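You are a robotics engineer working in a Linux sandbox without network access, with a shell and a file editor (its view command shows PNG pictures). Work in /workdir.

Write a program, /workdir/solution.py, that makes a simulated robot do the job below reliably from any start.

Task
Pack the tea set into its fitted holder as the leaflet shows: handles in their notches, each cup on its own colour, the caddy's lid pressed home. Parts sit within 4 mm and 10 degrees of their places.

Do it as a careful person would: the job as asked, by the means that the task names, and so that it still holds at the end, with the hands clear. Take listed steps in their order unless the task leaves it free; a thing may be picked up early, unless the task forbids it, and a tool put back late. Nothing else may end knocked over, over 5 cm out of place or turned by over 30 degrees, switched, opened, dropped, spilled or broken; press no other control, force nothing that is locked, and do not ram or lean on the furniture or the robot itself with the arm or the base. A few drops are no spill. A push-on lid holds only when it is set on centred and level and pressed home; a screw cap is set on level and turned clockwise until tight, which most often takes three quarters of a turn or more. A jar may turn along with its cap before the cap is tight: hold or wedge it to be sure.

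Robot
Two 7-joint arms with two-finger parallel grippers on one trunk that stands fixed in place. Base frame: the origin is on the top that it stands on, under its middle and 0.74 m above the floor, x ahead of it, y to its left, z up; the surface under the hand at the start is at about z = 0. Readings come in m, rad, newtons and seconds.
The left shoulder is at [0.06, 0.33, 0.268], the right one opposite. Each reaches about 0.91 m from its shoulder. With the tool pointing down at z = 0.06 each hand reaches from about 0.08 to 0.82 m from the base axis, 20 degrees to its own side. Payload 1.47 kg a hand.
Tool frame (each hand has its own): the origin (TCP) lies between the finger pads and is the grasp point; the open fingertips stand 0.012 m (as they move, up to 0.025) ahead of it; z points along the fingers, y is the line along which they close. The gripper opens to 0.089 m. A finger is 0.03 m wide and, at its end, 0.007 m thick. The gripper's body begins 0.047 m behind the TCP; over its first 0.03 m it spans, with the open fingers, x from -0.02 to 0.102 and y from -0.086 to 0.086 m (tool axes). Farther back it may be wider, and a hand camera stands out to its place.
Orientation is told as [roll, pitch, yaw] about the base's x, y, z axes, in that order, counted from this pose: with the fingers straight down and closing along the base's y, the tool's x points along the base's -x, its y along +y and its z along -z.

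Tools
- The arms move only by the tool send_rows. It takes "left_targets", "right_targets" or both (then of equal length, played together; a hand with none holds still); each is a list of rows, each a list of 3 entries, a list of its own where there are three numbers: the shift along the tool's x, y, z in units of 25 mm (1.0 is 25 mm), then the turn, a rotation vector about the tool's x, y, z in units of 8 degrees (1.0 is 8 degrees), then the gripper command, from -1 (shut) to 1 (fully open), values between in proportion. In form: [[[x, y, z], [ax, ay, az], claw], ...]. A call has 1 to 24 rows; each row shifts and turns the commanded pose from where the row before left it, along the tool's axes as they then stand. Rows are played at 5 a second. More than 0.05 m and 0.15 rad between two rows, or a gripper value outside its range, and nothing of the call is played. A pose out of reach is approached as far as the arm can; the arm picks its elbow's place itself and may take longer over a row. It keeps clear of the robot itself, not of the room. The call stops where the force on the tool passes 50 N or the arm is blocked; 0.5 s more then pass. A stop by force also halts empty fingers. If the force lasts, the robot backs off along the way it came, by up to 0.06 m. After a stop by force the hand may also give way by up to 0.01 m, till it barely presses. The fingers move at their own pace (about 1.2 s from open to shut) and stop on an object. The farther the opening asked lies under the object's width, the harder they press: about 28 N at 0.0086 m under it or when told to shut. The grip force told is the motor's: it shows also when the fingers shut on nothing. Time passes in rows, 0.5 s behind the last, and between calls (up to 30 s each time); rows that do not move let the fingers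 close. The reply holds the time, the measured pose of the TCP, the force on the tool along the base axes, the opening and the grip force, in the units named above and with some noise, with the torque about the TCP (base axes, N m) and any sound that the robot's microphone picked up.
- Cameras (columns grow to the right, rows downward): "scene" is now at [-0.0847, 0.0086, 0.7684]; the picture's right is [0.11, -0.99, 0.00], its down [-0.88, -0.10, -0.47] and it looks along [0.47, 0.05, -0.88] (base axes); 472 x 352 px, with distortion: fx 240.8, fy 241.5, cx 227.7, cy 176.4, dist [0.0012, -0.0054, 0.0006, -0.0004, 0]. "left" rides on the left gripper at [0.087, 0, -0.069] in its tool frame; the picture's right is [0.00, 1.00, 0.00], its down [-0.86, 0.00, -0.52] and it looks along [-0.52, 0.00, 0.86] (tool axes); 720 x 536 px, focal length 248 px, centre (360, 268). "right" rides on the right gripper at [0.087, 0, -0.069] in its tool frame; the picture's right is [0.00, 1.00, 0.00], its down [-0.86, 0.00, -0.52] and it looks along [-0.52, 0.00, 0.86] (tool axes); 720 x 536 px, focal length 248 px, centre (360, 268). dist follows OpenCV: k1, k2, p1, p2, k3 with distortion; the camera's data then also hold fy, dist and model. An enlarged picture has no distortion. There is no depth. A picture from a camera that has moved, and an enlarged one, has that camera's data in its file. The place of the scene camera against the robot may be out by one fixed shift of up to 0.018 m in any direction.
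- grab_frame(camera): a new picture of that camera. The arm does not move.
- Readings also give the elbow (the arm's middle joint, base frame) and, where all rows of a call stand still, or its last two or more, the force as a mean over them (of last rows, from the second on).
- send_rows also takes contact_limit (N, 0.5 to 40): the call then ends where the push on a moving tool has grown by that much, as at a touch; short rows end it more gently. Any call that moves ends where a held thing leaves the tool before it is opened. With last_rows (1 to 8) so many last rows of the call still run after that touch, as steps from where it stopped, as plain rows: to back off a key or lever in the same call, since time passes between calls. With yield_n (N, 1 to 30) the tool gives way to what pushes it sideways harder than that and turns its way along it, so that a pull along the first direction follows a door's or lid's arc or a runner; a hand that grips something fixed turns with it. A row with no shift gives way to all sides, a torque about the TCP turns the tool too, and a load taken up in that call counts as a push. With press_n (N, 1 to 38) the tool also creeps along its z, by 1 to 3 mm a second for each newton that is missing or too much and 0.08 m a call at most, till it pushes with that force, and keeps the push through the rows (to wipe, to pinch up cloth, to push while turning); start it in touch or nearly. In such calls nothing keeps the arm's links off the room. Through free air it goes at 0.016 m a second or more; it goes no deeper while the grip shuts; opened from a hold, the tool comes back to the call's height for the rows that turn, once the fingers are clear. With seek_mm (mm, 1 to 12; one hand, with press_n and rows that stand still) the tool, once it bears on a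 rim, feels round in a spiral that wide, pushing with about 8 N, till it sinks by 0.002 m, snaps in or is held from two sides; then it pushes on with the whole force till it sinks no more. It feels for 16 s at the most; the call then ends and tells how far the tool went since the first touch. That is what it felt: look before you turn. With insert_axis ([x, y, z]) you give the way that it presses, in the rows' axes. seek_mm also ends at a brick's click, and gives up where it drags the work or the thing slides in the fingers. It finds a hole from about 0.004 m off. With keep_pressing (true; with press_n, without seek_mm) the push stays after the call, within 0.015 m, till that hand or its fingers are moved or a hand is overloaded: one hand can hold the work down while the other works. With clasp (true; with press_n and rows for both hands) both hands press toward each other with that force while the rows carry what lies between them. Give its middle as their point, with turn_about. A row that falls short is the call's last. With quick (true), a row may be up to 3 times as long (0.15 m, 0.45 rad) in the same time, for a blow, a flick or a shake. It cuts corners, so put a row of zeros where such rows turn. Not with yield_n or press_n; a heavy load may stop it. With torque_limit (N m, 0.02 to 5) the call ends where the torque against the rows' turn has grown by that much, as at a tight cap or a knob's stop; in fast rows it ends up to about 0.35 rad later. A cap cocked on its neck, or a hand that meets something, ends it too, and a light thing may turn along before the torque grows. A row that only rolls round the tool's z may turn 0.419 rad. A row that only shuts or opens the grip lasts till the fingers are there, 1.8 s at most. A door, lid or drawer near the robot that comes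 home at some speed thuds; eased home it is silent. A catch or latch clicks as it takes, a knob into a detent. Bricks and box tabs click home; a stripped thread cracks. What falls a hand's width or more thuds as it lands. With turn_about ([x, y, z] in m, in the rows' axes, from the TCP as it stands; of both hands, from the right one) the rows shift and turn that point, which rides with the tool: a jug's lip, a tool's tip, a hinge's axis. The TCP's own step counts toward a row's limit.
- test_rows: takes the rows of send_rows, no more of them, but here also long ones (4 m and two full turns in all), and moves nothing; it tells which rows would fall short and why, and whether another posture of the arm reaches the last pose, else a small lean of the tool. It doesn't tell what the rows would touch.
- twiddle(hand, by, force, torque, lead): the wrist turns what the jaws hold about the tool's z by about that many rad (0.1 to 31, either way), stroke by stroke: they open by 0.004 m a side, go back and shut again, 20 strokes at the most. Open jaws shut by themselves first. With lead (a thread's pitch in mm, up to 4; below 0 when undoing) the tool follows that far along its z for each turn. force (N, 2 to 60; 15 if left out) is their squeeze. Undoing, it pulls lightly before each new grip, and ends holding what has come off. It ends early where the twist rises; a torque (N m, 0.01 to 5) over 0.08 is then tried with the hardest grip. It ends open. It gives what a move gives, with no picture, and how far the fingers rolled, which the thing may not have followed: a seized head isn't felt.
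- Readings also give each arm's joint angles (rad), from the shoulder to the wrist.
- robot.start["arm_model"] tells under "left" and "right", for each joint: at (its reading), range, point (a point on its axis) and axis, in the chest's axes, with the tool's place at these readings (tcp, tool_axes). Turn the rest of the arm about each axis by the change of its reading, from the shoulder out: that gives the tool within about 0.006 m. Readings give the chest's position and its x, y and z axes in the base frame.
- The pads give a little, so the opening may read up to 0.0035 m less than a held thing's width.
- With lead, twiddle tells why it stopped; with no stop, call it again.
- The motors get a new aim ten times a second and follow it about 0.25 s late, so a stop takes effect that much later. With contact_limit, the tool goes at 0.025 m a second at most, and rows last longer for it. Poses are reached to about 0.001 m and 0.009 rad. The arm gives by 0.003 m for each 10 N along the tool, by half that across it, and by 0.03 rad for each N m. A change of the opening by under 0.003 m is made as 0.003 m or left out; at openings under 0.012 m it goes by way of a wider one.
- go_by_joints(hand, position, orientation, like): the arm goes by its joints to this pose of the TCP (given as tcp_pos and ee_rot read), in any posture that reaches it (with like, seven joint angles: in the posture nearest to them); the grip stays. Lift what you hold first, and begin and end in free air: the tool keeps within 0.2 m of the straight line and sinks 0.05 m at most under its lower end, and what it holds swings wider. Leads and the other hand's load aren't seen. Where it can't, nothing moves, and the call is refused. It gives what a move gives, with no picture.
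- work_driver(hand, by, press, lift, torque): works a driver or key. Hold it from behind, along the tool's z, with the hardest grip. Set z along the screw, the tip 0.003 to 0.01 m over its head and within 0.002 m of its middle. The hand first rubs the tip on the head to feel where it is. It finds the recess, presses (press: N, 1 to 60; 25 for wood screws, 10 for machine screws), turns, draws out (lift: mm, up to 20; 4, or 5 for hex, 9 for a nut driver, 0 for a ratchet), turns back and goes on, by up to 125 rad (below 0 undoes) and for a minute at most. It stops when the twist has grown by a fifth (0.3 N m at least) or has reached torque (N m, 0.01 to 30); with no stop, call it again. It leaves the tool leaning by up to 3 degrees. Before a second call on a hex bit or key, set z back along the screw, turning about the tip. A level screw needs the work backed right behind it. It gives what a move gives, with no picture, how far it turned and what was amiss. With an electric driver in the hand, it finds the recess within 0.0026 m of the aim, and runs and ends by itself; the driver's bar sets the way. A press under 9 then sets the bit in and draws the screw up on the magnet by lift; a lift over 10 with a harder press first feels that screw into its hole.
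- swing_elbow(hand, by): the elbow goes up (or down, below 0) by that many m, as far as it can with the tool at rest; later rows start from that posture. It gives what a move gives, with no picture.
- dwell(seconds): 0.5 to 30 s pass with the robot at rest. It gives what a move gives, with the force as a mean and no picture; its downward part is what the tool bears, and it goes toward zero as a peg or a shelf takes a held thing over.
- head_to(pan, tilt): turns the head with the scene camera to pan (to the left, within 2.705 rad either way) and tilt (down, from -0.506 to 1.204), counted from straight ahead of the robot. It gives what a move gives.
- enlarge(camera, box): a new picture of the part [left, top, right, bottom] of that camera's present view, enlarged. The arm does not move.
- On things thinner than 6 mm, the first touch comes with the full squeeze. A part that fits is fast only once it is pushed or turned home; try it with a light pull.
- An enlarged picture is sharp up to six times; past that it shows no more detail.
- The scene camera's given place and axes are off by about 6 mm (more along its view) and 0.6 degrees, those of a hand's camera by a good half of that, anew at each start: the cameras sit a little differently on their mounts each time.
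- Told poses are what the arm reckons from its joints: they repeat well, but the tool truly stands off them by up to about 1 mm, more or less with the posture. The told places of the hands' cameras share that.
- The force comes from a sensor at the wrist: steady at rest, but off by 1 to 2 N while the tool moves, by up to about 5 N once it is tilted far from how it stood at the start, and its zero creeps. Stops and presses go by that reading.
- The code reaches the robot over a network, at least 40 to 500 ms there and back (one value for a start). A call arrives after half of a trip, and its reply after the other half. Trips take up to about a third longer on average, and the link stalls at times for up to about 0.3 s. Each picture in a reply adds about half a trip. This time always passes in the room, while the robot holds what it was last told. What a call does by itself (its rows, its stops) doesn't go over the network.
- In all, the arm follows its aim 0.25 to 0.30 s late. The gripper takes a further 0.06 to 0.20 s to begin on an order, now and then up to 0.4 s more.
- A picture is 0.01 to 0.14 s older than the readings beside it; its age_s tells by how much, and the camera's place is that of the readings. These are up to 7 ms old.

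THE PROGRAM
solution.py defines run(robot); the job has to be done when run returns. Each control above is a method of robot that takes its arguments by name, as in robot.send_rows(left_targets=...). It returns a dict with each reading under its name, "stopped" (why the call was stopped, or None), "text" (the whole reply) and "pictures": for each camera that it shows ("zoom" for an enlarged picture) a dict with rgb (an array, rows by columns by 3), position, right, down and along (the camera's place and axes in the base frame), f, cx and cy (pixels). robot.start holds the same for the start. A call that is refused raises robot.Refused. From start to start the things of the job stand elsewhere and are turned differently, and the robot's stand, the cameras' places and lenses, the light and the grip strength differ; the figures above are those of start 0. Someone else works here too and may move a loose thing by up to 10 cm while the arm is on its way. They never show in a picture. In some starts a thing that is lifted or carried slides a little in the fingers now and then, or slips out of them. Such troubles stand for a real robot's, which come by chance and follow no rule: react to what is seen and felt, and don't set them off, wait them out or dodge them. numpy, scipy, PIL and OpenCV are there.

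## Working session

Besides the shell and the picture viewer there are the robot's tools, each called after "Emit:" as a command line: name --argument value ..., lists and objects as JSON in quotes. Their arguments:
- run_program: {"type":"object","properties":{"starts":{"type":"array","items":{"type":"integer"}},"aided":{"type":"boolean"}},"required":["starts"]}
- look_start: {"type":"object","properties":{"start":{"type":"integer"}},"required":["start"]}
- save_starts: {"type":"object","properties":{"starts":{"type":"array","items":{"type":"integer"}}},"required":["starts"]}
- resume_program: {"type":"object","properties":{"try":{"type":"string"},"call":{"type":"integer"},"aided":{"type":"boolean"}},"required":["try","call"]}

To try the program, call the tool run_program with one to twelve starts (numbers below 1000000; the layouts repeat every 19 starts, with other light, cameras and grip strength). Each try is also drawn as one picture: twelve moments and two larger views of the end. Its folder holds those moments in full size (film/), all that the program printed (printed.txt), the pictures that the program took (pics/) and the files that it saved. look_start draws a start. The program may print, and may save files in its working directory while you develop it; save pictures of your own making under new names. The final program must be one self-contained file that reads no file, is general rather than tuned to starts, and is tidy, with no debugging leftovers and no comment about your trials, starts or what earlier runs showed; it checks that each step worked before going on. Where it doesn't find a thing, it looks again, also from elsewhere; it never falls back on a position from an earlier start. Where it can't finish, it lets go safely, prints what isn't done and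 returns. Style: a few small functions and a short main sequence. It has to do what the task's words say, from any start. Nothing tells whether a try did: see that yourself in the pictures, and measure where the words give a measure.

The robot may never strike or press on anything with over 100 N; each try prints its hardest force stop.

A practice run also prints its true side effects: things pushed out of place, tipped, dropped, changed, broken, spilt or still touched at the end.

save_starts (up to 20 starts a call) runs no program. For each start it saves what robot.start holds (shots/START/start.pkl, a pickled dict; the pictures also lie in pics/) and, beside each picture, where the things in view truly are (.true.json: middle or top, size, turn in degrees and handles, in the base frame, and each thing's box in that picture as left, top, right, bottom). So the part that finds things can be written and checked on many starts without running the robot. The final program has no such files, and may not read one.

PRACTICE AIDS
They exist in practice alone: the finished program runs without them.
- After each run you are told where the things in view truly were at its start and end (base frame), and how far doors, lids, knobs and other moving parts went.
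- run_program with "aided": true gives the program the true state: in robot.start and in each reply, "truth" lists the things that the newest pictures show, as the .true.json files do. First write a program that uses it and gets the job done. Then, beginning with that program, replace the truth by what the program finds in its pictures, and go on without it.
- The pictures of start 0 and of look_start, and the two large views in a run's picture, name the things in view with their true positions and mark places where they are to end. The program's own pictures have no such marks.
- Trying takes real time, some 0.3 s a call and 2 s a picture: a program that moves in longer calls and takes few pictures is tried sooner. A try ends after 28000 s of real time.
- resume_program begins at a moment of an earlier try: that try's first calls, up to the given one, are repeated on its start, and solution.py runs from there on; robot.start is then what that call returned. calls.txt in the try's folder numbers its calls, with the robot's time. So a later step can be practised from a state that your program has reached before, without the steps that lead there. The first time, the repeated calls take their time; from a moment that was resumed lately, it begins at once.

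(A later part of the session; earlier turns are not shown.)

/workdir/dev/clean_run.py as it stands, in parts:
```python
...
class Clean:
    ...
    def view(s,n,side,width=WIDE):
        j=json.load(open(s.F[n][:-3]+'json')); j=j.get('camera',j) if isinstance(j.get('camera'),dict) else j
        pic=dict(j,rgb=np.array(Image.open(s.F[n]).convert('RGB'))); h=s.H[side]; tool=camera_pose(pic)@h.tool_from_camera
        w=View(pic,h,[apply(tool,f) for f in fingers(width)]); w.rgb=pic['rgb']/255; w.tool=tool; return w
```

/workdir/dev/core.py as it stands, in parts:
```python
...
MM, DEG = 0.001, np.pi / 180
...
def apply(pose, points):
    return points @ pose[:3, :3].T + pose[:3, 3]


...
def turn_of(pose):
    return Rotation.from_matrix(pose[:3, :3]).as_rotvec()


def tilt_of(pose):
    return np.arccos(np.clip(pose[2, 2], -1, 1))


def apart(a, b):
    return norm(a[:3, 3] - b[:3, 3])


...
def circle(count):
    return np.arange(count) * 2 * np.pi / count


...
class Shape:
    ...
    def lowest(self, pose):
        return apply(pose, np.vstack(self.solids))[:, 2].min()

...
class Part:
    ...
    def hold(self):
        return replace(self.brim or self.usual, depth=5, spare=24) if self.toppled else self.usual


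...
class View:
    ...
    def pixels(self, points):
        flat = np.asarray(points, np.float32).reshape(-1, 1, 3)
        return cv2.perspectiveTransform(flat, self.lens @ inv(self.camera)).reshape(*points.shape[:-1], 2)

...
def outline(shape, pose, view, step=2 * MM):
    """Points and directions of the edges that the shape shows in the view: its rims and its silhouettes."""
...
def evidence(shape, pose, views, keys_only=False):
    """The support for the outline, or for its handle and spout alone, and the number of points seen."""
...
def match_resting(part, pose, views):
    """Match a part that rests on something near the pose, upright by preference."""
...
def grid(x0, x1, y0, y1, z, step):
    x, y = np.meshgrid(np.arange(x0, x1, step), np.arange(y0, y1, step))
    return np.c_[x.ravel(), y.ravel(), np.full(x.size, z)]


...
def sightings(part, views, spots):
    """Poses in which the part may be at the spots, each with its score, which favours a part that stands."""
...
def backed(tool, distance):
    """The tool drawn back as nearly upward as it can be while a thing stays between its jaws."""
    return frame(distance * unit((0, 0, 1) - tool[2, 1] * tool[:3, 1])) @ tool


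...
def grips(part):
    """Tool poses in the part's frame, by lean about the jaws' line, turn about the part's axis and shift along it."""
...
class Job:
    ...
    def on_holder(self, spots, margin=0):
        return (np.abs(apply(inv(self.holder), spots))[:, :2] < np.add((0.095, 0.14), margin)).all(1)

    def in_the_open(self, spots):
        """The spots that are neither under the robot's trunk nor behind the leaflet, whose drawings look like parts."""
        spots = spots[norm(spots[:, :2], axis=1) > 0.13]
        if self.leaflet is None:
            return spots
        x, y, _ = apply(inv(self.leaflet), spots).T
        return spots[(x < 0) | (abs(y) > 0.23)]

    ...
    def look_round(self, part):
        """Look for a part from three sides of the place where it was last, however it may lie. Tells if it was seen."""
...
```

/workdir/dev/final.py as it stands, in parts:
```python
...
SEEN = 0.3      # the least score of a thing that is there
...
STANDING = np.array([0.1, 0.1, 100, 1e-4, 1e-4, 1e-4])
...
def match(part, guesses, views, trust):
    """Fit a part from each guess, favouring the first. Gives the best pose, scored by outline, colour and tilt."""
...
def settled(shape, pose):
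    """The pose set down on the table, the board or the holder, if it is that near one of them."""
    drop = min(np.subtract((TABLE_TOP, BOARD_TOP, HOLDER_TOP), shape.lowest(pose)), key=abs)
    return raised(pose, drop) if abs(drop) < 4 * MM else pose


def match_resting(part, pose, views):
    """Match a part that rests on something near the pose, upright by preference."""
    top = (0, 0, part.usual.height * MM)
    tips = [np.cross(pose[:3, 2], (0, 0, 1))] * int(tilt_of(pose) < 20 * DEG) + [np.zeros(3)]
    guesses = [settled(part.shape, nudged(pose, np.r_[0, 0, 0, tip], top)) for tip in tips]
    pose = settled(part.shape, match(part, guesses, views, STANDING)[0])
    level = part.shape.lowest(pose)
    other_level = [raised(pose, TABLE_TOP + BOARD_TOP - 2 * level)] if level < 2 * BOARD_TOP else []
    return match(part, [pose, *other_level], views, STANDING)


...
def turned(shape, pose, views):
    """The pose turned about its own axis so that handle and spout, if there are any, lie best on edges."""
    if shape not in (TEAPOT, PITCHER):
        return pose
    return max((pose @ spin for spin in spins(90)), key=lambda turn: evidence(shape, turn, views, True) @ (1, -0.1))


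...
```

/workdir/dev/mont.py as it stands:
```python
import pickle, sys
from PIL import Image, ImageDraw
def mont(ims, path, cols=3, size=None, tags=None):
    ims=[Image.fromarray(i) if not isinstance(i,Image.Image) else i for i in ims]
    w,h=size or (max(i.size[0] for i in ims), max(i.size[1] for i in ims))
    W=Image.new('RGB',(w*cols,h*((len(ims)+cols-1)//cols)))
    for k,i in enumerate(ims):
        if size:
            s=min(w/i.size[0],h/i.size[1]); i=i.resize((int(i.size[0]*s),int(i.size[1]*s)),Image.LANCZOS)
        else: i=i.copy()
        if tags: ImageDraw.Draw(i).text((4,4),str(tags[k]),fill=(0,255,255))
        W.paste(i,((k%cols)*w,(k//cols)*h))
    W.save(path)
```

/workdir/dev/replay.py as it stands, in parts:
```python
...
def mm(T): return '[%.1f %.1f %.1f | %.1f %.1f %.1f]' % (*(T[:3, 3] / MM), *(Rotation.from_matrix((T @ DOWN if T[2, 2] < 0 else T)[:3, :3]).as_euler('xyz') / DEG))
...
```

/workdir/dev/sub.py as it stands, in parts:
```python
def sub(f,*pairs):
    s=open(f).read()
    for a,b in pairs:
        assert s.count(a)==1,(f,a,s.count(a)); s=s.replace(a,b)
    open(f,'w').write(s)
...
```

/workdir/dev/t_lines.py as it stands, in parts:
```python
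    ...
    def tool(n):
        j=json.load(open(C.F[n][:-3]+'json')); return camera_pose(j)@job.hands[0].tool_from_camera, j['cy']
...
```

View /workdir/view/p.png

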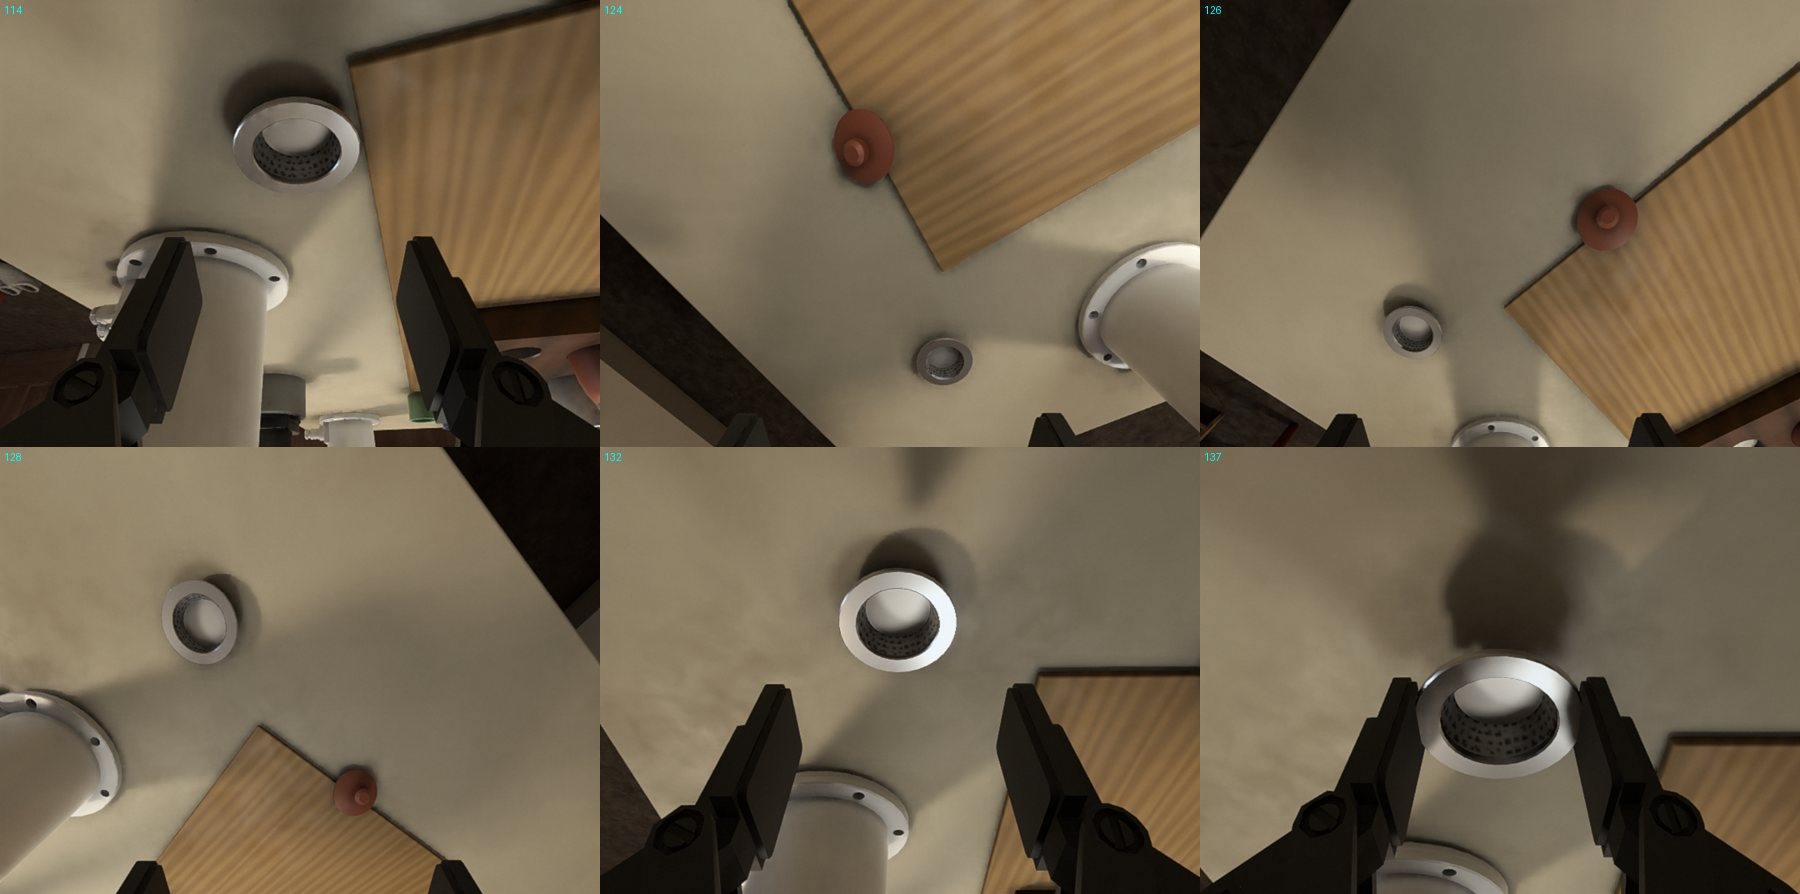

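```bash
cd /workdir && cat runs/038_start1031/printed.txt; sed -n 68,100p runs/038_start1031/calls.txt | tr '\n' ';'; cat > /tmp/t.py <<'EOF'
import sys; sys.path.insert(0,'dev')
from clean_run import *
np.set_printoptions(precision=4,suppress=True)
def show(tag,p,pose,score): print(tag,'foot',pose[:3,3],'mid',apply(pose,p.shape.middle),'axis',pose[:3,2],'yaw %.0f'%(np.arctan2(pose[1,0],pose[0,0])/DEG),'tilt %.1f'%(tilt_of(pose)/DEG),'low %.1f'%(p.shape.lowest(pose)/MM),'score %.2f'%score)
C=Clean('038_start1031'); p=C.P['pitcher']; p.attempts=0; job=C.job
vs=[C.view(n,'left') for n in C.ns[8:14]]
spots=grid(0.04,0.6,-0.03,0.64,3*MM,2.5*MM); spots=job.in_the_open(spots[~job.on_holder(spots,0.01)])
S=sightings(p,vs,spots)
for pose,score in S: show('survey',p,pose,score)
pose,score=max(S,key=by_score); p.pose=pose
w=(p.hold.width+p.hold.spare)*MM
v=C.view(80,'left',w)
q,s=match_resting(p,pose,[v]); show('close 80 apart %.1f'%(apart(q,pose)/MM),p,q,s)
print('tool',v.tool[:3,3], v.tool[:3,2])
best=min(grips(p).items(),key=lambda kv:norm(backed(pose@kv[1],0.06)-v.tool)); print(best[0],apart(backed(pose@best[1],0.06),v.tool)/MM)
p.attempts=2
it=iter([C.view(n,'left') for n in (87,89,91)]); job.view_from=lambda *a:next(it); job.use=lambda h:h
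print(job.look_round(p)and 'seen'); pose=p.pose; show('round',p,pose,0)
v=C.view(96,'left',w)
q,s=match_resting(p,pose,[v]); show('close 96 apart %.1f'%(apart(q,pose)/MM),p,q,s)
best=min(grips(p).items(),key=lambda kv:norm(backed(pose@kv[1],0.06)-v.tool)); print(best[0],apart(backed(pose@best[1],0.06),v.tool)/MM)
EOF
python /tmp/t.py
```

```text
pitcher: it is not where it was
pitcher: it is not where it was
tongs: it has swung in the hand
The tea set is packed.
68 216.3 s send_rows;69 218.2 s send_rows;70 218.3 s enlarge;71 219.8 s send_rows;72 225.4 s send_rows;73 226.2 s send_rows;74 227.5 s go_by_joints;75 228.5 s test_rows;76 228.6 s test_rows;77 228.8 s test_rows;78 234.7 s send_rows;79 236.6 s send_rows;80 236.7 s enlarge;81 239.0 s send_rows;82 240.3 s send_rows;83 242.0 s send_rows;84 243.9 s send_rows;85 247.8 s go_by_joints;86 250.7 s send_rows;87 250.8 s enlarge;88 254.2 s send_rows;89 254.3 s enlarge;90 257.8 s send_rows;91 257.9 s enlarge;92 276.7 s test_rows;93 276.8 s test_rows;94 276.9 s test_rows;95 281.6 s send_rows;96 281.8 s enlarge;97 283.8 s send_rows;98 285.4 s send_rows;99 287.1 s send_rows;100 289.0 s send_rows;survey foot [0.1882 0.3707 0.0062] mid [0.18   0.3777 0.0344] axis [-0.2502  0.113   0.9616] yaw 101 tilt 15.9 low 0.3 score 0.62
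survey foot [0.1883 0.3708 0.0058] mid [0.1769 0.3748 0.0335] axis [-0.2624  0.116   0.958 ] yaw 171 tilt 16.7 low -0.3 score 0.62
survey foot [0.4096 0.3711 0.001 ] mid [0.4131 0.3702 0.031 ] axis [-0.0021 -0.0724  0.9974] yaw 20 tilt 4.2 low -0.6 score 0.19
survey foot [0.1692 0.2302 0.0082] mid [0.1761 0.2352 0.0372] axis [0.3454 0.1783 0.9213] yaw -173 tilt 22.9 low -0.0 score 0.17
close 80 apart 4.3 foot [0.1854 0.3734 0.0044] mid [0.1794 0.3796 0.0333] axis [-0.1745  0.087   0.9808] yaw 101 tilt 11.2 low 0.2 score 0.70
tool [0.182  0.3831 0.1122] [-0.4935 -0.1474 -0.8572]
(45, 225, 0) 12.440803726411975
seen
round foot [0.1888 0.3718 0.0056] mid [0.1808 0.3782 0.0341] axis [-0.2441  0.0924  0.9653] yaw 101 tilt 15.1 low 0.1 score 0.00
close 96 apart 3.9 foot [0.1853 0.3731 0.0045] mid [0.1794 0.3795 0.0334] axis [-0.1736  0.0941  0.9803] yaw 101 tilt 11.4 low 0.3 score 0.69
(45, 225, 0) 12.251150903522396
```

```bash
cd /workdir && cat >> /tmp/t.py <<'EOF'
print('--- second sighting')
pose=S[1][0]; p.pose=pose
for n in (80,96):
    v=C.view(n,'left',w)
    best=min(grips(p).items(),key=lambda kv:norm(backed(pose@kv[1],0.06)-v.tool)); print(n,best[0],'tool off by %.1f mm'%(apart(backed(pose@best[1],0.06),v.tool)/MM))
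    q,s=match_resting(p,pose,[v]); show('close apart %.1f'%(apart(q,pose)/MM),p,q,s)
print('--- tool offset from first sighting')
pose=S[0][0]; p.pose=pose
for n in (80,96):
    v=C.view(n,'left',w); g=backed(pose@grips(p)[45,225,0],0.06); print((v.tool-g)[:3,3]/MM, turn_of(inv(g)@v.tool)/DEG)
from mont import mont
ims=[];tags=[]
for n in C.ns[8:11]+[80,89,152]:
    v=C.view(n,'left',w); im=np.uint8(v.rgb*255).copy()
    for ps,col in ((S[0][0],(0,255,0)),(S[1][0],(255,0,0))):
        for px in v.pixels(outline(p.shape,ps,v)[0]): cv2.circle(im,tuple(int(a) for a in px),1,col,-1)
    c=v.pixels(apply(S[0][0],p.shape.middle)[None])[0].astype(int); r=160 if n in(80,152) else 90
    im=np.pad(im,((400,400),(400,400),(0,0)))[400+c[1]-r:400+c[1]+r,400+c[0]-r:400+c[0]+r]
    if im.size: ims.append(cv2.resize(im,(480,480))); tags.append(str(n))
mont(ims,'view/p.png',3,tags=tags)
EOF
python /tmp/t.py | sed -n '/second/,$p'
```

```text
--- second sighting
80 (45, 195, 0) tool off by 2.5 mm
close apart 9.5 foot [0.1801 0.3663 0.0077] mid [0.1739 0.3737 0.0363] axis [-0.088   0.2239  0.9706] yaw 168 tilt 13.9 low 2.6 score 0.57
96 (45, 195, 0) tool off by 3.0 mm
close apart 8.9 foot [0.1809 0.3662 0.0077] mid [0.1743 0.3738 0.0362] axis [-0.1015  0.2256  0.9689] yaw 168 tilt 14.3 low 2.4 score 0.57
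--- tool offset from first sighting
[ 2.4099 12.1171 -1.4637] [ 26.3959  -0.8568 -26.6051]
[ 2.0004 11.4455 -1.2146] [ 24.9883   0.4658 -26.731 ]
```

View /workdir/view/p.png

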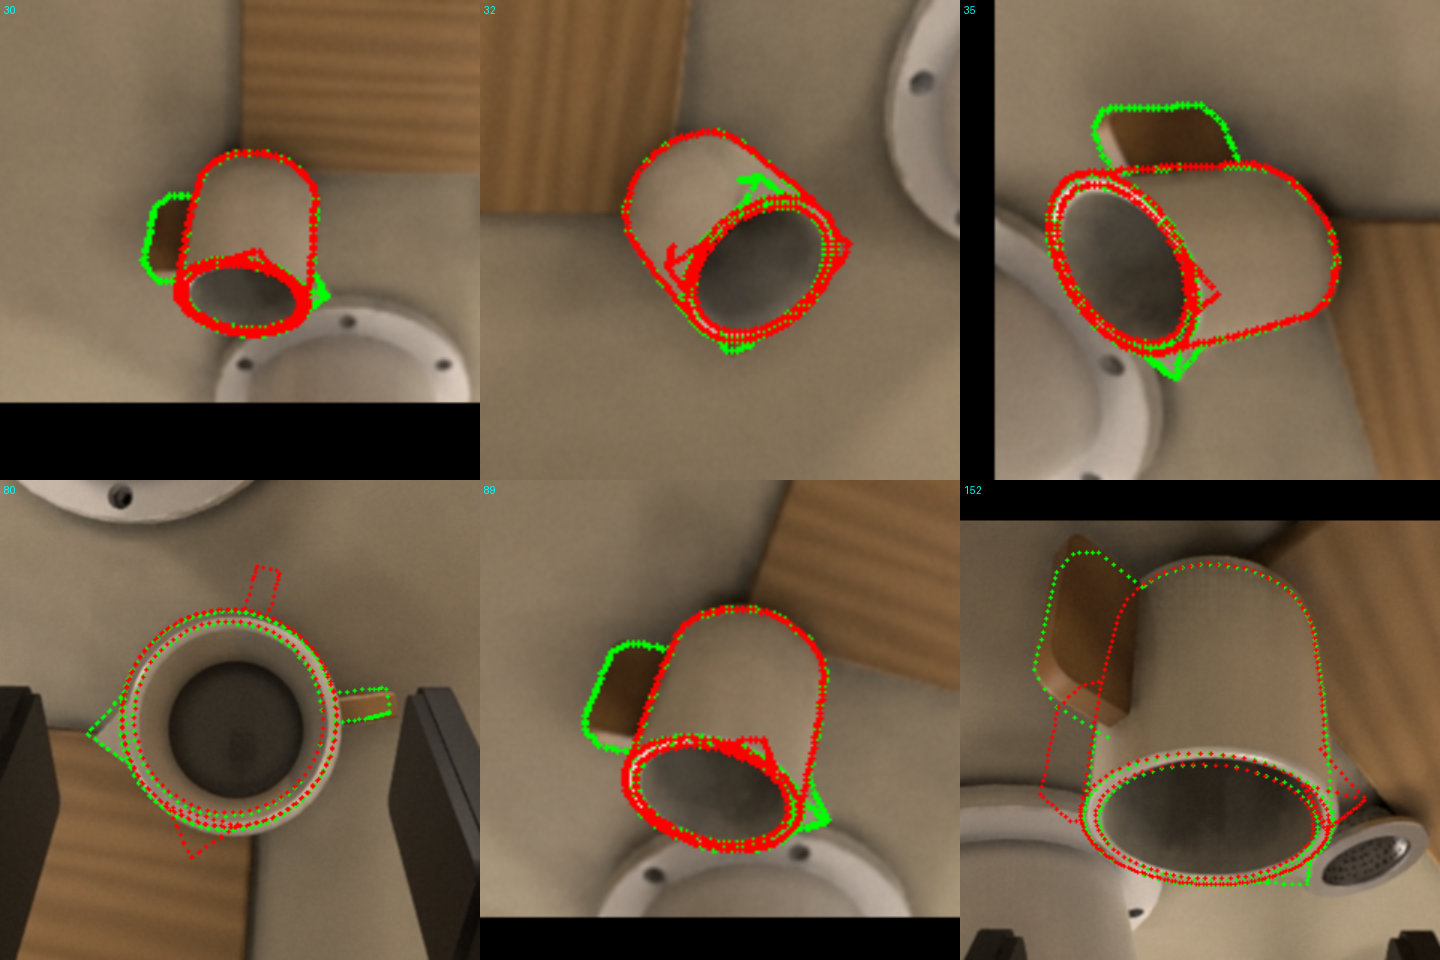

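```bash
cd /workdir && grep -n "turned\|match_resting" src/*.py && cat dev/sub.py && cat dev/replay.py | head -20 && cat build.sh && ls runs | tr '\n' ' ' | tail -c 1000; nproc
```

```text
src/1_geometry.py:44:    """The pose shifted by step[:3] and turned by the rotation vector step[3:] about a point of its own."""
src/2_shapes.py:36:    round_to: float = np.inf    # the radius within which it looks the same however it is turned
src/3_vision.py:216:def match_resting(part, pose, views):
src/3_vision.py:228:    """Match a part that was gripped in the pose, and may have slid, swung or turned between the fingers since."""
src/3_vision.py:235:    pose, sight = turned(part.shape, pose, [view]), unit(apply(pose, middle) - view.camera[:3, 3])
src/3_vision.py:289:def turned(shape, pose, views):
src/3_vision.py:290:    """The pose turned about its own axis so that handle and spout, if there are any, lie best on edges."""
src/3_vision.py:306:    found = [match_resting(part, turned(shape, fit(body, pose, views)[0], views), views) for pose in poses]
src/5_job.py:205:        found += [match_resting(part, near, views), match(part, [self.seat(part)], views, LEVEL)]
src/5_job.py:264:        pose, score = match_resting(part, part.pose, [self.view_from(backed(part.pose @ grip, 0.06), NEAR_BOX)])
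def sub(f,*pairs):
    s=open(f).read()
    for a,b in pairs:
        assert s.count(a)==1,(f,a,s.count(a)); s=s.replace(a,b)
    open(f,'w').write(s)
def between(f,a,b,new):
    s=open(f).read(); i=s.index(a); j=s.index(b,i) if b else len(s); open(f,'w').write(s[:i]+new+s[j:])
import sys,pickle,types,glob,json; sys.path.insert(0,'dev')
from core import *; from show import *
from PIL import Image
NAMES={'teapot':'clay teapot','pitcher':'white pitcher','infuser':'deep infuser','sieve':'shallow sieve','teapot lid':'clay teapot lid','caddy':'red tea caddy','caddy lid':'gold caddy lid','tongs':'bamboo tongs',**{c+' cup':f'small {c} cup' for c in CUP_TINTS}}
PARTS={p.name:p for p in tea_set()}
def middle(part,pose):
    P=np.vstack(part.shape.solids); return apply(pose,(P.max(0)+P.min(0))/2)
def mm(T): return '[%.1f %.1f %.1f | %.1f %.1f %.1f]' % (*(T[:3, 3] / MM), *(Rotation.from_matrix((T @ DOWN if T[2, 2] < 0 else T)[:3, :3]).as_euler('xyz') / DEG))
def unmm(s):
    v=[float(x) for x in s.replace('|',' ').strip('[] ').split()]; return frame(np.array(v[:3])*MM,*(np.array(v[3:])*DEG))
class Run:
    def __init__(s,d):
        s.d=glob.glob('runs/'+d+'*')[0]; s.V={v['n']:v for v in pickle.load(open(s.d+'/views.pkl','rb'))}; s.h={}; s.files=dict(zip(s.V,sorted(glob.glob(s.d+'/pics/*_zoom.png'),key=lambda f:int(f.split('/')[-1].split('_')[0]))))
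        for side in ('left','right'):
            s.h[side]=types.SimpleNamespace(side=side,mount=[v['mount'] for v in s.V.values() if v['side']==side][-1],board_tint=0)
        for side,h in s.h.items():
            vs=[s.view(n) for n in [n for n,v in s.V.items() if v['side']==side][:6]]
            H=unmm([l for l in open(s.d+'/log.txt') if l.startswith('holder '+side)][0].split('[')[1].split(']')[0]); h.holder=s.holder=H
            h.board_tint=np.median(gather(vs,lambda v:v.tint,apply(H,along(rectangle(-110,110,-180,180,-28),5*MM)[0])),0)
    def view(s,n):
#!/bin/bash
cd /workdir
cat src/[1-5]_*.py src/9_dev.py > solution.py
cat src/[1-5]_*.py | grep -v '#D$' > dev/final.py
cp dev/final.py dev/core.py
python -c "import ast;ast.parse(open('solution.py').read());ast.parse(open('dev/final.py').read())" && wc -l dev/final.py
9_start49 019_start50 019_start52 020_start54 020_start55 020_start56 020_start57 020_start58 021_start59 021_start60 021_start61 021_start62 021_start63 022_start60 023_start60 023_start64 023_start65 023_start79 024_start66 024_start67 024_start68 024_start69 025_start70 025_start71 025_start72 025_start73 026_start72 026_start80 026_start81 026_start82 026_start83 027_start1001 027_start1002 027_start1003 027_start1004 027_start1005 028_start1006 028_start1007 028_start1008 028_start1009 028_start1010 029_start1011 029_start1012 029_start1013 029_start1014 029_start1015 030_start1016 030_start1017 030_start1018 030_start1019 031_start1016 031_start1017 032_start1016 033_start1017 034_start1017 035_start1020 035_start1021 035_start1022 035_start1023 035_start1024 036_start1022 037_start1025 037_start1026 037_start1027 037_start1028 037_start1029 038_start1030 038_start1031 038_start1032 038_start1033 038_start1034 039_start1035 039_start1036 039_start1037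 039_start1038 039_start1039 2
```

```bash
cd /workdir && cat > dev/t_yaw.py <<'EOF'
"""How near do sightings with a wrong handle direction come to the best one?"""
import sys,time; sys.path.insert(0,'dev')
from clean_run import *
runs=[d.split('/')[1] for d in sorted(glob.glob('runs/02[789]_*')+glob.glob('runs/030_*')+glob.glob('runs/03[789]_*'))]
k,m=int(sys.argv[1]),int(sys.argv[2])
for run in runs[k::m]:
    C=Clean(run); job=C.job; vs=[C.view(n,'left') for n in C.ns[8:14]]; out=[]
    for name in ('teapot','pitcher'):
        p=C.P[name]; S=[]; t=time.process_time()
        for j in (0,1.2):
            spots=grid(0.04+j*MM,0.6,-0.03+j*MM,0.64,3*MM,2.5*MM); spots=job.in_the_open(spots[~job.on_holder(spots,0.01)])
            S+=sightings(p,vs,spots)
        best,score=max(S,key=by_score)
        wrong=[(round(norm(turn_of(inv(best)@q))/DEG),round(float(s),2)) for q,s in S if apart(q,best)<0.015 and norm(turn_of(inv(best)@q))>20*DEG]
        out.append('%s %s yaw %4.0f %.2f (%.1fs) wrong %s'%(name,(best[:2,3]/MM).round(),np.arctan2(best[1,0],best[0,0])/DEG,score,(time.process_time()-t)/2,wrong))
    print(run,' | '.join(out),flush=True)
EOF
(OMP_NUM_THREADS=1 python dev/t_yaw.py 0 2 > /tmp/yaw0_a.txt 2>&1 &) ; OMP_NUM_THREADS=1 timeout 570 python dev/t_yaw.py 1 2 > /tmp/yaw1_a.txt 2>&1; sort /tmp/yaw?_a.txt
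```

```text
                            ~~~~~~^^^^^^^^
                            ~~~~~~^^^^^^^^
                     ~~~^^^
                     ~~~^^^
    C=Clean(run); job=C.job; vs=[C.view(n,'left') for n in C.ns[8:14]]; out=[]
    C=Clean(run); job=C.job; vs=[C.view(n,'left') for n in C.ns[8:14]]; out=[]
    j=json.load(open(s.F[n][:-3]+'json')); j=j.get('camera',j) if isinstance(j.get('camera'),dict) else j
    j=json.load(open(s.F[n][:-3]+'json')); j=j.get('camera',j) if isinstance(j.get('camera'),dict) else j
    job.hand=s.H[side]; vs=[s.view(n,side) for n in s.ns[k:k+8]]; mid+=vs[2:6]
    job.hand=s.H[side]; vs=[s.view(n,side) for n in s.ns[k:k+8]]; mid+=vs[2:6]
  File "/workdir/dev/clean_run.py", line 16, in __init__
  File "/workdir/dev/clean_run.py", line 16, in __init__
  File "/workdir/dev/clean_run.py", line 23, in view
  File "/workdir/dev/clean_run.py", line 23, in view
  File "/workdir/dev/t_yaw.py", line 7, in <module>
  File "/workdir/dev/t_yaw.py", line 7, in <module>
KeyError: 6
KeyError: 6
Traceback (most recent call last):
Traceback (most recent call last):
```

```bash
cd /workdir && for d in runs/02[789]_* runs/030_* runs/03[5789]_*; do echo -n "$(basename $d):$(ls $d/pics 2>/dev/null| grep -c zoom.png) "; done; df -h . | tail -1
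```

```text
027_start1001:0 027_start1002:0 027_start1003:0 027_start1004:0 027_start1005:0 028_start1006:0 028_start1007:0 028_start1008:0 028_start1009:0 028_start1010:0 029_start1011:70 029_start1012:72 029_start1013:93 029_start1014:69 029_start1015:82 030_start1016:82 030_start1017:114 030_start1018:68 030_start1019:70 035_start1020:69 035_start1021:68 035_start1022:100 035_start1023:68 035_start1024:74 037_start1025:117 037_start1026:73 037_start1027:67 037_start1028:67 037_start1029:73 038_start1030:70 038_start1031:95 038_start1032:69 038_start1033:68 038_start1034:70 039_start1035:73 039_start1036:69 039_start1037:71 039_start1038:71 039_start1039:67 /dev/vda        252G  3.1G   79G   4% /
```

```bash
cd /workdir && sed -i "s#^runs=.*#runs=[d.split('/')[1] for d in sorted(glob.glob('runs/029_*')+glob.glob('runs/03[05789]_*')+glob.glob('runs/04*_*')) if len(glob.glob(d+'/pics/*zoom.png'))>60]#" dev/t_yaw.py
(OMP_NUM_THREADS=1 python dev/t_yaw.py 0 2 > /tmp/yaw0_a.txt 2>&1 & OMP_NUM_THREADS=1 python dev/t_yaw.py 1 2 > /tmp/yaw1_a.txt 2>&1; wait); sort /tmp/yaw?_a.txt
```

```text
Still running in the background as job /tmp/bash_jobs.1000/163a84cf3b98 (pid 5390).
```

```bash
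sort /tmp/yaw?_a.txt
```

```text
029_start1011 teapot [425. 100.] yaw  110 0.44 (16.6s) wrong [] | pitcher [247. 111.] yaw  -80 0.66 (7.4s) wrong [(164, 0.54), (163, 0.59)]
029_start1012 teapot [425. 200.] yaw  110 0.48 (16.2s) wrong [] | pitcher [189. 371.] yaw  101 0.60 (7.5s) wrong [(68, 0.56)]
029_start1013 teapot [425. 200.] yaw  110 0.53 (15.3s) wrong [] | pitcher [317. 285.] yaw -145 0.75 (10.1s) wrong [(125, 0.62), (149, 0.67)]
029_start1014 teapot [476. 297.] yaw   94 0.55 (16.8s) wrong [] | pitcher [463. 467.] yaw  -87 0.72 (7.7s) wrong []
029_start1015 teapot [397. 182.] yaw -179 0.49 (16.4s) wrong [] | pitcher [308. 292.] yaw -106 0.67 (7.1s) wrong []
030_start1016 teapot [426. 299.] yaw  110 0.49 (11.1s) wrong [] | pitcher [251. 286.] yaw -101 0.70 (5.6s) wrong [(179, 0.51)]
030_start1017 teapot [426. 149.] yaw  110 0.50 (10.7s) wrong [] | pitcher [435. 279.] yaw  -32 0.73 (5.5s) wrong []
030_start1018 teapot [426. 302.] yaw  110 0.51 (14.3s) wrong [] | pitcher [291. 309.] yaw -144 0.68 (9.8s) wrong [(22, 0.56)]
030_start1019 teapot [425. 300.] yaw  110 0.50 (10.3s) wrong [] | pitcher [261. 320.] yaw -101 0.70 (8.3s) wrong [(178, 0.51)]
035_start1020 teapot [475. 162.] yaw  -92 0.50 (15.0s) wrong [] | pitcher [287. 216.] yaw   75 0.66 (9.3s) wrong []
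035_start1021 teapot [425. 200.] yaw  110 0.54 (15.8s) wrong [] | pitcher [235. 217.] yaw  118 0.71 (9.1s) wrong [(24, 0.62)]
035_start1022 teapot [470. 161.] yaw  102 0.53 (16.8s) wrong [] | pitcher [332. 338.] yaw  -85 0.70 (9.8s) wrong []
035_start1023 teapot [410. 283.] yaw  166 0.51 (17.4s) wrong [] | pitcher [282. 277.] yaw    6 0.69 (9.7s) wrong []
035_start1024 teapot [469. 189.] yaw   79 0.50 (17.3s) wrong [] | pitcher [257. 233.] yaw   98 0.69 (10.1s) wrong [(23, 0.56)]
037_start1025 teapot [394. 196.] yaw -104 0.49 (17.4s) wrong [] | pitcher [298. 198.] yaw -168 0.72 (10.5s) wrong []
037_start1026 teapot [466. 240.] yaw  -79 0.49 (17.5s) wrong [] | pitcher [245. 250.] yaw -170 0.67 (10.0s) wrong [(80, 0.51)]
037_start1027 teapot [420. 183.] yaw  145 0.50 (16.9s) wrong [] | pitcher [266. 210.] yaw -138 0.69 (8.4s) wrong []
037_start1028 teapot [427. 285.] yaw   87 0.48 (14.1s) wrong [] | pitcher [227. 297.] yaw  -17 0.68 (10.0s) wrong [(101, 0.51), (163, 0.48), (107, 0.57), (24, 0.57)]
037_start1029 teapot [425. 299.] yaw  110 0.50 (16.8s) wrong [] | pitcher [193. 280.] yaw  130 0.65 (9.4s) wrong [(137, 0.4)]
038_start1030 teapot [425. 100.] yaw  110 0.45 (11.1s) wrong [] | pitcher [247. 112.] yaw  -80 0.66 (8.8s) wrong [(20, 0.57)]
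038_start1031 teapot [424. 200.] yaw  110 0.46 (14.6s) wrong [] | pitcher [188. 371.] yaw  101 0.62 (8.8s) wrong [(68, 0.62), (118, 0.44)]
038_start1032 teapot [425. 199.] yaw  110 0.49 (15.1s) wrong [] | pitcher [317. 285.] yaw -145 0.70 (7.8s) wrong [(136, 0.51)]
038_start1033 teapot [477. 297.] yaw   94 0.50 (13.6s) wrong [] | pitcher [465. 468.] yaw  -88 0.70 (7.9s) wrong [(179, 0.54)]
038_start1034 teapot [397. 181.] yaw  180 0.51 (11.0s) wrong [] | pitcher [309. 291.] yaw -107 0.74 (9.8s) wrong [(162, 0.66)]
039_start1035 teapot [425. 300.] yaw  110 0.51 (10.7s) wrong [] | pitcher [250. 287.] yaw -101 0.70 (9.2s) wrong []
039_start1036 teapot [425. 150.] yaw  110 0.48 (14.5s) wrong [] | pitcher [435. 280.] yaw  -33 0.70 (6.3s) wrong []
039_start1037 teapot [425. 300.] yaw  110 0.54 (16.4s) wrong [] | pitcher [291. 309.] yaw -144 0.70 (7.7s) wrong [(136, 0.64)]
039_start1038 teapot [425. 300.] yaw  110 0.54 (10.9s) wrong [] | pitcher [261. 320.] yaw -101 0.70 (9.4s) wrong [(177, 0.52), (109, 0.48), (172, 0.63)]
039_start1039 teapot [475. 163.] yaw  -92 0.55 (13.5s) wrong [] | pitcher [286. 216.] yaw   75 0.72 (8.4s) wrong []
```

```bash
cd /workdir && python - <<'EOF'
import sys; sys.path.insert(0,'dev')
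from sub import *
sub('src/3_vision.py',("""    pose = settled(part.shape, match(part, guesses, views, STANDING)[0])
""","""    pose = settled(part.shape, match(part, guesses, views, STANDING)[0])
    if len(views) > 1:      # one view alone may not show the handle
        pose = turned(part.shape, pose, views)
"""))
EOF
./build.sh && cp dev/final_C.py solution.py && diff dev/final.py dev/final_C.py
(OMP_NUM_THREADS=1 python dev/t_yaw.py 0 2 > /tmp/yaw0_b.txt 2>&1 & OMP_NUM_THREADS=1 python dev/t_yaw.py 1 2 > /tmp/yaw1_b.txt 2>&1; wait)
```

```text
1177 dev/final.py
443,444d442
<     if len(views) > 1:      # one view alone may not show the handle
<         pose = turned(part.shape, pose, views)
Still running in the background as job /tmp/bash_jobs.1000/34bf2ed814c3 (pid 5534).
```

```bash
sort /tmp/yaw?_b.txt
```

```text
029_start1011 teapot [425. 100.] yaw  110 0.44 (22.7s) wrong [] | pitcher [247. 111.] yaw  -80 0.66 (12.8s) wrong [(21, 0.51)]
029_start1012 teapot [425. 200.] yaw  110 0.48 (19.7s) wrong [] | pitcher [189. 371.] yaw  101 0.60 (8.2s) wrong [(68, 0.56), (111, 0.39)]
029_start1013 teapot [425. 200.] yaw  110 0.53 (21.9s) wrong [] | pitcher [317. 285.] yaw -145 0.75 (13.0s) wrong [(147, 0.61)]
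029_start1014 teapot [476. 297.] yaw   94 0.55 (23.7s) wrong [] | pitcher [463. 467.] yaw  -87 0.72 (11.9s) wrong []
029_start1015 teapot [397. 182.] yaw -179 0.49 (24.3s) wrong [] | pitcher [308. 292.] yaw -107 0.67 (12.5s) wrong []
030_start1016 teapot [426. 299.] yaw  110 0.49 (23.8s) wrong [] | pitcher [251. 286.] yaw -101 0.70 (11.0s) wrong []
030_start1017 teapot [426. 149.] yaw  110 0.50 (21.0s) wrong [] | pitcher [435. 279.] yaw  -32 0.73 (8.5s) wrong []
030_start1018 teapot [426. 302.] yaw  110 0.51 (23.7s) wrong [] | pitcher [291. 309.] yaw -144 0.68 (11.3s) wrong [(147, 0.58)]
030_start1019 teapot [425. 300.] yaw  110 0.50 (13.9s) wrong [] | pitcher [261. 320.] yaw -101 0.70 (6.7s) wrong []
035_start1020 teapot [475. 162.] yaw  -92 0.50 (14.1s) wrong [] | pitcher [287. 216.] yaw   75 0.66 (6.9s) wrong []
035_start1021 teapot [425. 200.] yaw  110 0.54 (13.1s) wrong [] | pitcher [235. 217.] yaw  118 0.71 (7.4s) wrong []
035_start1022 teapot [470. 161.] yaw  102 0.53 (12.8s) wrong [] | pitcher [332. 338.] yaw  -85 0.70 (6.6s) wrong []
035_start1023 teapot [410. 283.] yaw  166 0.51 (13.7s) wrong [] | pitcher [282. 277.] yaw    6 0.69 (7.0s) wrong []
035_start1024 teapot [469. 189.] yaw   79 0.50 (13.5s) wrong [] | pitcher [257. 233.] yaw   98 0.69 (6.8s) wrong []
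037_start1025 teapot [394. 196.] yaw -104 0.49 (13.7s) wrong [] | pitcher [298. 198.] yaw -168 0.72 (7.2s) wrong []
037_start1026 teapot [466. 240.] yaw  -79 0.49 (14.1s) wrong [] | pitcher [245. 250.] yaw -170 0.67 (7.1s) wrong []
037_start1027 teapot [420. 183.] yaw  145 0.50 (13.9s) wrong [] | pitcher [266. 210.] yaw -138 0.69 (7.4s) wrong []
037_start1028 teapot [427. 285.] yaw   87 0.48 (13.9s) wrong [] | pitcher [227. 297.] yaw  -17 0.68 (7.1s) wrong []
037_start1029 teapot [425. 299.] yaw  110 0.50 (14.3s) wrong [] | pitcher [193. 280.] yaw  130 0.65 (7.2s) wrong [(130, 0.41)]
038_start1030 teapot [425. 100.] yaw  110 0.45 (14.0s) wrong [] | pitcher [247. 112.] yaw  -80 0.66 (7.1s) wrong []
038_start1031 teapot [424. 200.] yaw  110 0.46 (14.3s) wrong [] | pitcher [188. 371.] yaw  101 0.62 (7.1s) wrong [(117, 0.46)]
038_start1032 teapot [425. 199.] yaw  110 0.49 (14.4s) wrong [] | pitcher [317. 285.] yaw -145 0.70 (7.3s) wrong []
038_start1033 teapot [477. 297.] yaw   94 0.50 (14.4s) wrong [] | pitcher [465. 468.] yaw  -88 0.70 (5.7s) wrong []
038_start1034 teapot [397. 181.] yaw  180 0.51 (14.5s) wrong [] | pitcher [309. 291.] yaw -107 0.74 (6.8s) wrong []
039_start1035 teapot [425. 300.] yaw  110 0.51 (13.3s) wrong [] | pitcher [251. 287.] yaw -101 0.70 (7.3s) wrong []
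039_start1036 teapot [425. 150.] yaw  110 0.48 (13.7s) wrong [] | pitcher [435. 280.] yaw  -33 0.70 (6.8s) wrong []
039_start1037 teapot [425. 300.] yaw  110 0.54 (14.0s) wrong [] | pitcher [291. 309.] yaw -144 0.70 (7.1s) wrong [(141, 0.64)]
039_start1038 teapot [425. 300.] yaw  110 0.54 (14.2s) wrong [] | pitcher [261. 320.] yaw -101 0.70 (7.2s) wrong [(177, 0.52)]
039_start1039 teapot [475. 163.] yaw  -92 0.55 (14.0s) wrong [] | pitcher [286. 216.] yaw   75 0.72 (7.2s) wrong []
```

```bash
cd /workdir && cat > /tmp/t.py <<'EOF'
import sys; sys.path.insert(0,'dev')
from clean_run import *
np.set_printoptions(precision=2,suppress=True)
for run in ('029_start1012','029_start1013','030_start1018','039_start1037','039_start1038'):
    C=Clean(run); job=C.job; vs=[C.view(n,'left') for n in C.ns[8:14]]; p=C.P['pitcher']; S=[]
    for j in (0,1.2):
        spots=grid(0.04+j*MM,0.6,-0.03+j*MM,0.64,3*MM,2.5*MM); spots=job.in_the_open(spots[~job.on_holder(spots,0.01)])
        S+=sightings(p,vs,spots)
    best=max(S,key=by_score)[0]; print(run)
    for q,s in S:
        if apart(q,best)<0.02:
            t=turned(p.shape,q,vs); r,s2=match_resting(p,t,vs)
            print('  ',mm(q),'%.2f'%s,evidence(p.shape,q,vs,True),'->',mm(t),evidence(p.shape,t,vs,True),'->',mm(r),'%.2f'%s2)
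EOF
python /tmp/t.py
```

```text
029_start1012
   [188.8 371.5 5.8 | -13.0 8.7 100.5] 0.60 [ 67.62 178.  ] -> [188.8 371.5 5.8 | -13.0 8.7 100.5] [ 67.62 178.  ] -> [188.8 371.5 5.8 | -13.0 8.7 100.5] 0.60
   [187.6 372.4 3.7 | 3.9 15.6 170.0] 0.56 [ 14.7 101. ] -> [187.6 372.4 3.7 | -13.2 9.3 100.4] [ 56.71 165.  ] -> [188.9 371.5 5.9 | -13.0 8.7 100.5] 0.60
   [188.8 371.5 5.8 | -13.0 8.7 100.5] 0.60 [ 67.69 178.  ] -> [188.8 371.5 5.8 | -13.0 8.7 100.5] [ 67.69 178.  ] -> [188.8 371.5 5.8 | -13.0 8.7 100.5] 0.60
   [183.3 378.5 1.3 | 8.0 9.6 -146.8] 0.39 [  5.73 135.  ] -> [183.3 378.5 1.3 | -12.2 2.9 96.2] [ 37.82 202.  ] -> [188.8 371.5 5.8 | -13.0 8.7 100.5] 0.60
029_start1013
   [317.2 284.7 6.2 | 0.2 0.1 -145.2] 0.75 [173.6 310. ] -> [317.2 284.7 6.2 | 0.2 0.1 -145.2] [173.6 310. ] -> [317.2 284.7 6.2 | 0.2 0.1 -145.2] 0.75
   [300.3 284.2 8.2 | -6.6 -14.3 -153.9] 0.47 [ 28.83 342.  ] -> [300.3 284.2 8.2 | -9.5 -12.6 -141.7] [ 41.7 333. ] -> [317.2 284.7 6.2 | 0.2 0.1 -145.2] 0.75
   [319.9 290.0 5.6 | -0.8 -5.8 67.5] 0.61 [ 12.99 298.  ] -> [319.9 290.0 5.6 | -2.4 5.3 -144.6] [121.96 306.  ] -> [317.2 284.7 6.2 | 0.2 0.1 -145.2] 0.75
   [312.8 274.6 6.0 | 6.1 -8.4 -147.2] 0.56 [ 74.95 323.  ] -> [312.8 274.6 6.0 | 6.1 -8.4 -147.2] [ 74.95 323.  ] -> [317.2 284.7 6.2 | 0.2 0.1 -145.2] 0.75
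   [317.2 284.7 6.2 | 0.2 0.1 -145.2] 0.75 [173.63 310.  ] -> [317.2 284.7 6.2 | 0.2 0.1 -145.2] [173.63 310.  ] -> [317.2 284.7 6.2 | 0.2 0.1 -145.2] 0.75
   [317.2 284.6 6.5 | 0.2 0.1 -145.2] 0.75 [173.28 310.  ] -> [317.2 284.6 6.5 | 0.2 0.1 -145.2] [173.28 310.  ] -> [317.2 284.7 6.2 | 0.2 0.1 -145.2] 0.75
   [309.5 295.6 6.8 | -12.5 -0.5 -147.9] 0.51 [ 79.96 324.  ] -> [309.5 295.6 6.8 | -12.5 -0.5 -147.9] [ 79.96 324.  ] -> [317.2 284.7 6.2 | 0.2 0.1 -145.2] 0.75
   [330.0 280.4 6.5 | 11.2 8.0 -143.6] 0.54 [ 62.94 304.  ] -> [330.0 280.4 6.5 | 10.6 8.7 -147.6] [ 70.46 303.  ] -> [317.2 284.7 6.2 | 0.2 0.1 -145.2] 0.75
030_start1018
   [291.0 309.1 5.9 | -0.1 -0.0 -144.1] 0.68 [133.35 287.  ] -> [291.0 309.1 5.9 | -0.1 -0.0 -144.1] [133.35 287.  ] -> [291.0 309.1 5.9 | -0.1 -0.0 -144.1] 0.68
   [282.7 293.3 13.4 | 7.1 -16.6 -143.1] 0.41 [ 55.93 302.  ] -> [282.7 293.3 13.4 | 7.1 -16.6 -143.1] [ 55.93 302.  ] -> [291.1 309.1 6.2 | -0.1 0.1 -144.0] 0.67
   [291.1 309.0 6.8 | -0.1 0.0 -144.0] 0.66 [131.28 287.  ] -> [291.1 309.0 6.8 | -0.1 0.0 -144.0] [131.28 287.  ] -> [291.0 309.1 5.9 | -0.1 -0.0 -144.0] 0.68
   [291.0 309.1 5.9 | -0.1 -0.0 -144.1] 0.68 [133.36 287.  ] -> [291.0 309.1 5.9 | -0.1 -0.0 -144.1] [133.36 287.  ] -> [291.0 309.1 5.9 | -0.1 -0.0 -144.0] 0.68
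   [293.0 311.0 7.0 | -1.0 -2.5 69.1] 0.58 [ 14.87 259.  ] -> [293.0 311.0 7.0 | -0.5 2.7 -143.0] [ 66.59 285.  ] -> [291.0 309.1 5.9 | -0.1 -0.0 -144.1] 0.68
   [280.8 294.0 7.4 | 4.6 16.8 71.1] 0.41 [ 21.89 245.  ] -> [280.8 294.0 7.4 | 6.5 -16.2 -146.5] [ 32.97 308.  ] -> [291.0 309.1 5.9 | -0.1 -0.0 -144.1] 0.68
039_start1037
   [290.9 308.5 6.1 | 0.0 0.2 -144.3] 0.70 [146.04 288.  ] -> [290.9 308.5 6.1 | 0.0 0.2 -144.3] [146.04 288.  ] -> [290.9 308.5 6.1 | 0.0 0.2 -144.3] 0.70
   [291.0 308.5 6.3 | -0.3 -0.1 74.3] 0.64 [ 21.57 243.  ] -> [291.0 308.5 6.3 | 0.1 0.3 -145.7] [124.25 287.  ] -> [290.9 308.5 6.1 | 0.0 0.2 -144.2] 0.70
   [296.3 290.7 6.9 | -9.6 14.8 75.3] 0.41 [ 28.43 243.  ] -> [296.3 290.7 6.9 | 16.4 -6.5 -140.4] [ 49.27 306.  ] -> [291.0 308.5 6.6 | 0.1 0.3 -144.3] 0.70
   [290.9 308.5 6.1 | 0.0 0.2 -144.3] 0.70 [146.31 287.  ] -> [290.9 308.5 6.1 | 0.0 0.2 -144.3] [146.31 287.  ] -> [290.9 308.5 6.1 | 0.0 0.2 -144.3] 0.70
   [282.4 293.1 7.2 | 3.4 15.9 74.6] 0.44 [ 23.37 236.  ] -> [282.4 293.1 7.2 | 7.8 -14.3 -146.9] [ 31.17 301.  ] -> [290.9 308.5 6.1 | 0.0 0.2 -144.2] 0.70
039_start1038
   [260.7 320.2 6.2 | -0.2 0.2 -101.4] 0.70 [148.1 295. ] -> [260.7 320.2 6.2 | -0.2 0.2 -101.4] [148.1 295. ] -> [260.7 320.2 6.2 | -0.2 0.2 -101.4] 0.70
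   [257.3 313.8 5.5 | -2.0 -6.3 -100.4] 0.59 [ 90.24 296.  ] -> [257.3 313.8 5.5 | -2.0 -6.3 -100.4] [ 90.24 296.  ] -> [260.7 320.2 6.2 | -0.2 0.2 -101.4] 0.70
   [258.8 334.5 7.3 | 5.3 -13.4 75.3] 0.52 [ 25.21 219.  ] -> [258.8 334.5 7.3 | -4.4 13.8 -100.6] [ 62.23 229.  ] -> [260.7 320.2 6.2 | -0.2 0.2 -101.4] 0.70
   [267.8 310.3 6.0 | 6.9 -8.8 -91.8] 0.47 [ 56.52 308.  ] -> [267.8 310.3 6.0 | 6.9 -8.8 -91.8] [ 56.52 308.  ] -> [260.6 320.2 6.2 | -0.2 0.2 -101.4] 0.70
   [260.7 320.2 6.2 | -0.2 0.2 -101.4] 0.70 [148.01 295.  ] -> [260.7 320.2 6.2 | -0.2 0.2 -101.4] [148.01 295.  ] -> [260.7 320.2 6.2 | -0.2 0.2 -101.4] 0.70
   [260.7 320.2 6.2 | -0.2 0.2 -101.4] 0.70 [148.11 295.  ] -> [260.7 320.2 6.2 | -0.2 0.2 -101.4] [148.11 295.  ] -> [260.7 320.2 6.2 | -0.2 0.2 -101.4] 0.70
   [245.8 324.5 6.9 | -15.2 0.7 -104.7] 0.46 [ 57.54 274.  ] -> [245.8 324.5 6.9 | -15.2 0.7 -104.7] [ 57.54 274.  ] -> [260.7 320.2 6.2 | -0.2 0.2 -101.4] 0.70
   [261.7 324.3 7.2 | -1.0 4.5 -112.7] 0.58 [ -6.91 261.  ] -> [261.7 324.3 7.2 | -0.1 4.6 -100.7] [103.17 286.  ] -> [260.7 320.2 6.2 | -0.2 0.2 -101.4] 0.70
```

```bash
cd /workdir && python - <<'EOF'
import sys; sys.path.insert(0,'dev')
from sub import *
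sub('src/3_vision.py',("""views), views) for pose in poses]
""","""views), views) for pose in poses]
    if body is not shape:   # which way the handle points is sure only once the body has been placed
        found = [match_resting(part, pose, views) for pose, score in found if score > SEEN]
"""))
EOF
./build.sh && cp dev/final_C.py solution.py && diff dev/final.py dev/final_C.py
(OMP_NUM_THREADS=1 python dev/t_yaw.py 0 2 > /tmp/yaw0_b.txt 2>&1 & OMP_NUM_THREADS=1 python dev/t_yaw.py 1 2 > /tmp/yaw1_b.txt 2>&1; wait)
```

```text
1179 dev/final.py
443,444d442
<     if len(views) > 1:      # one view alone may not show the handle
<         pose = turned(part.shape, pose, views)
530,531d527
<     if body is not shape:   # which way the handle points is sure only once the body has been placed
<         found = [match_resting(part, pose, views) for pose, score in found if score > SEEN]
Still running in the background as job /tmp/bash_jobs.1000/a40fa92a3c9c (pid 5779).
```

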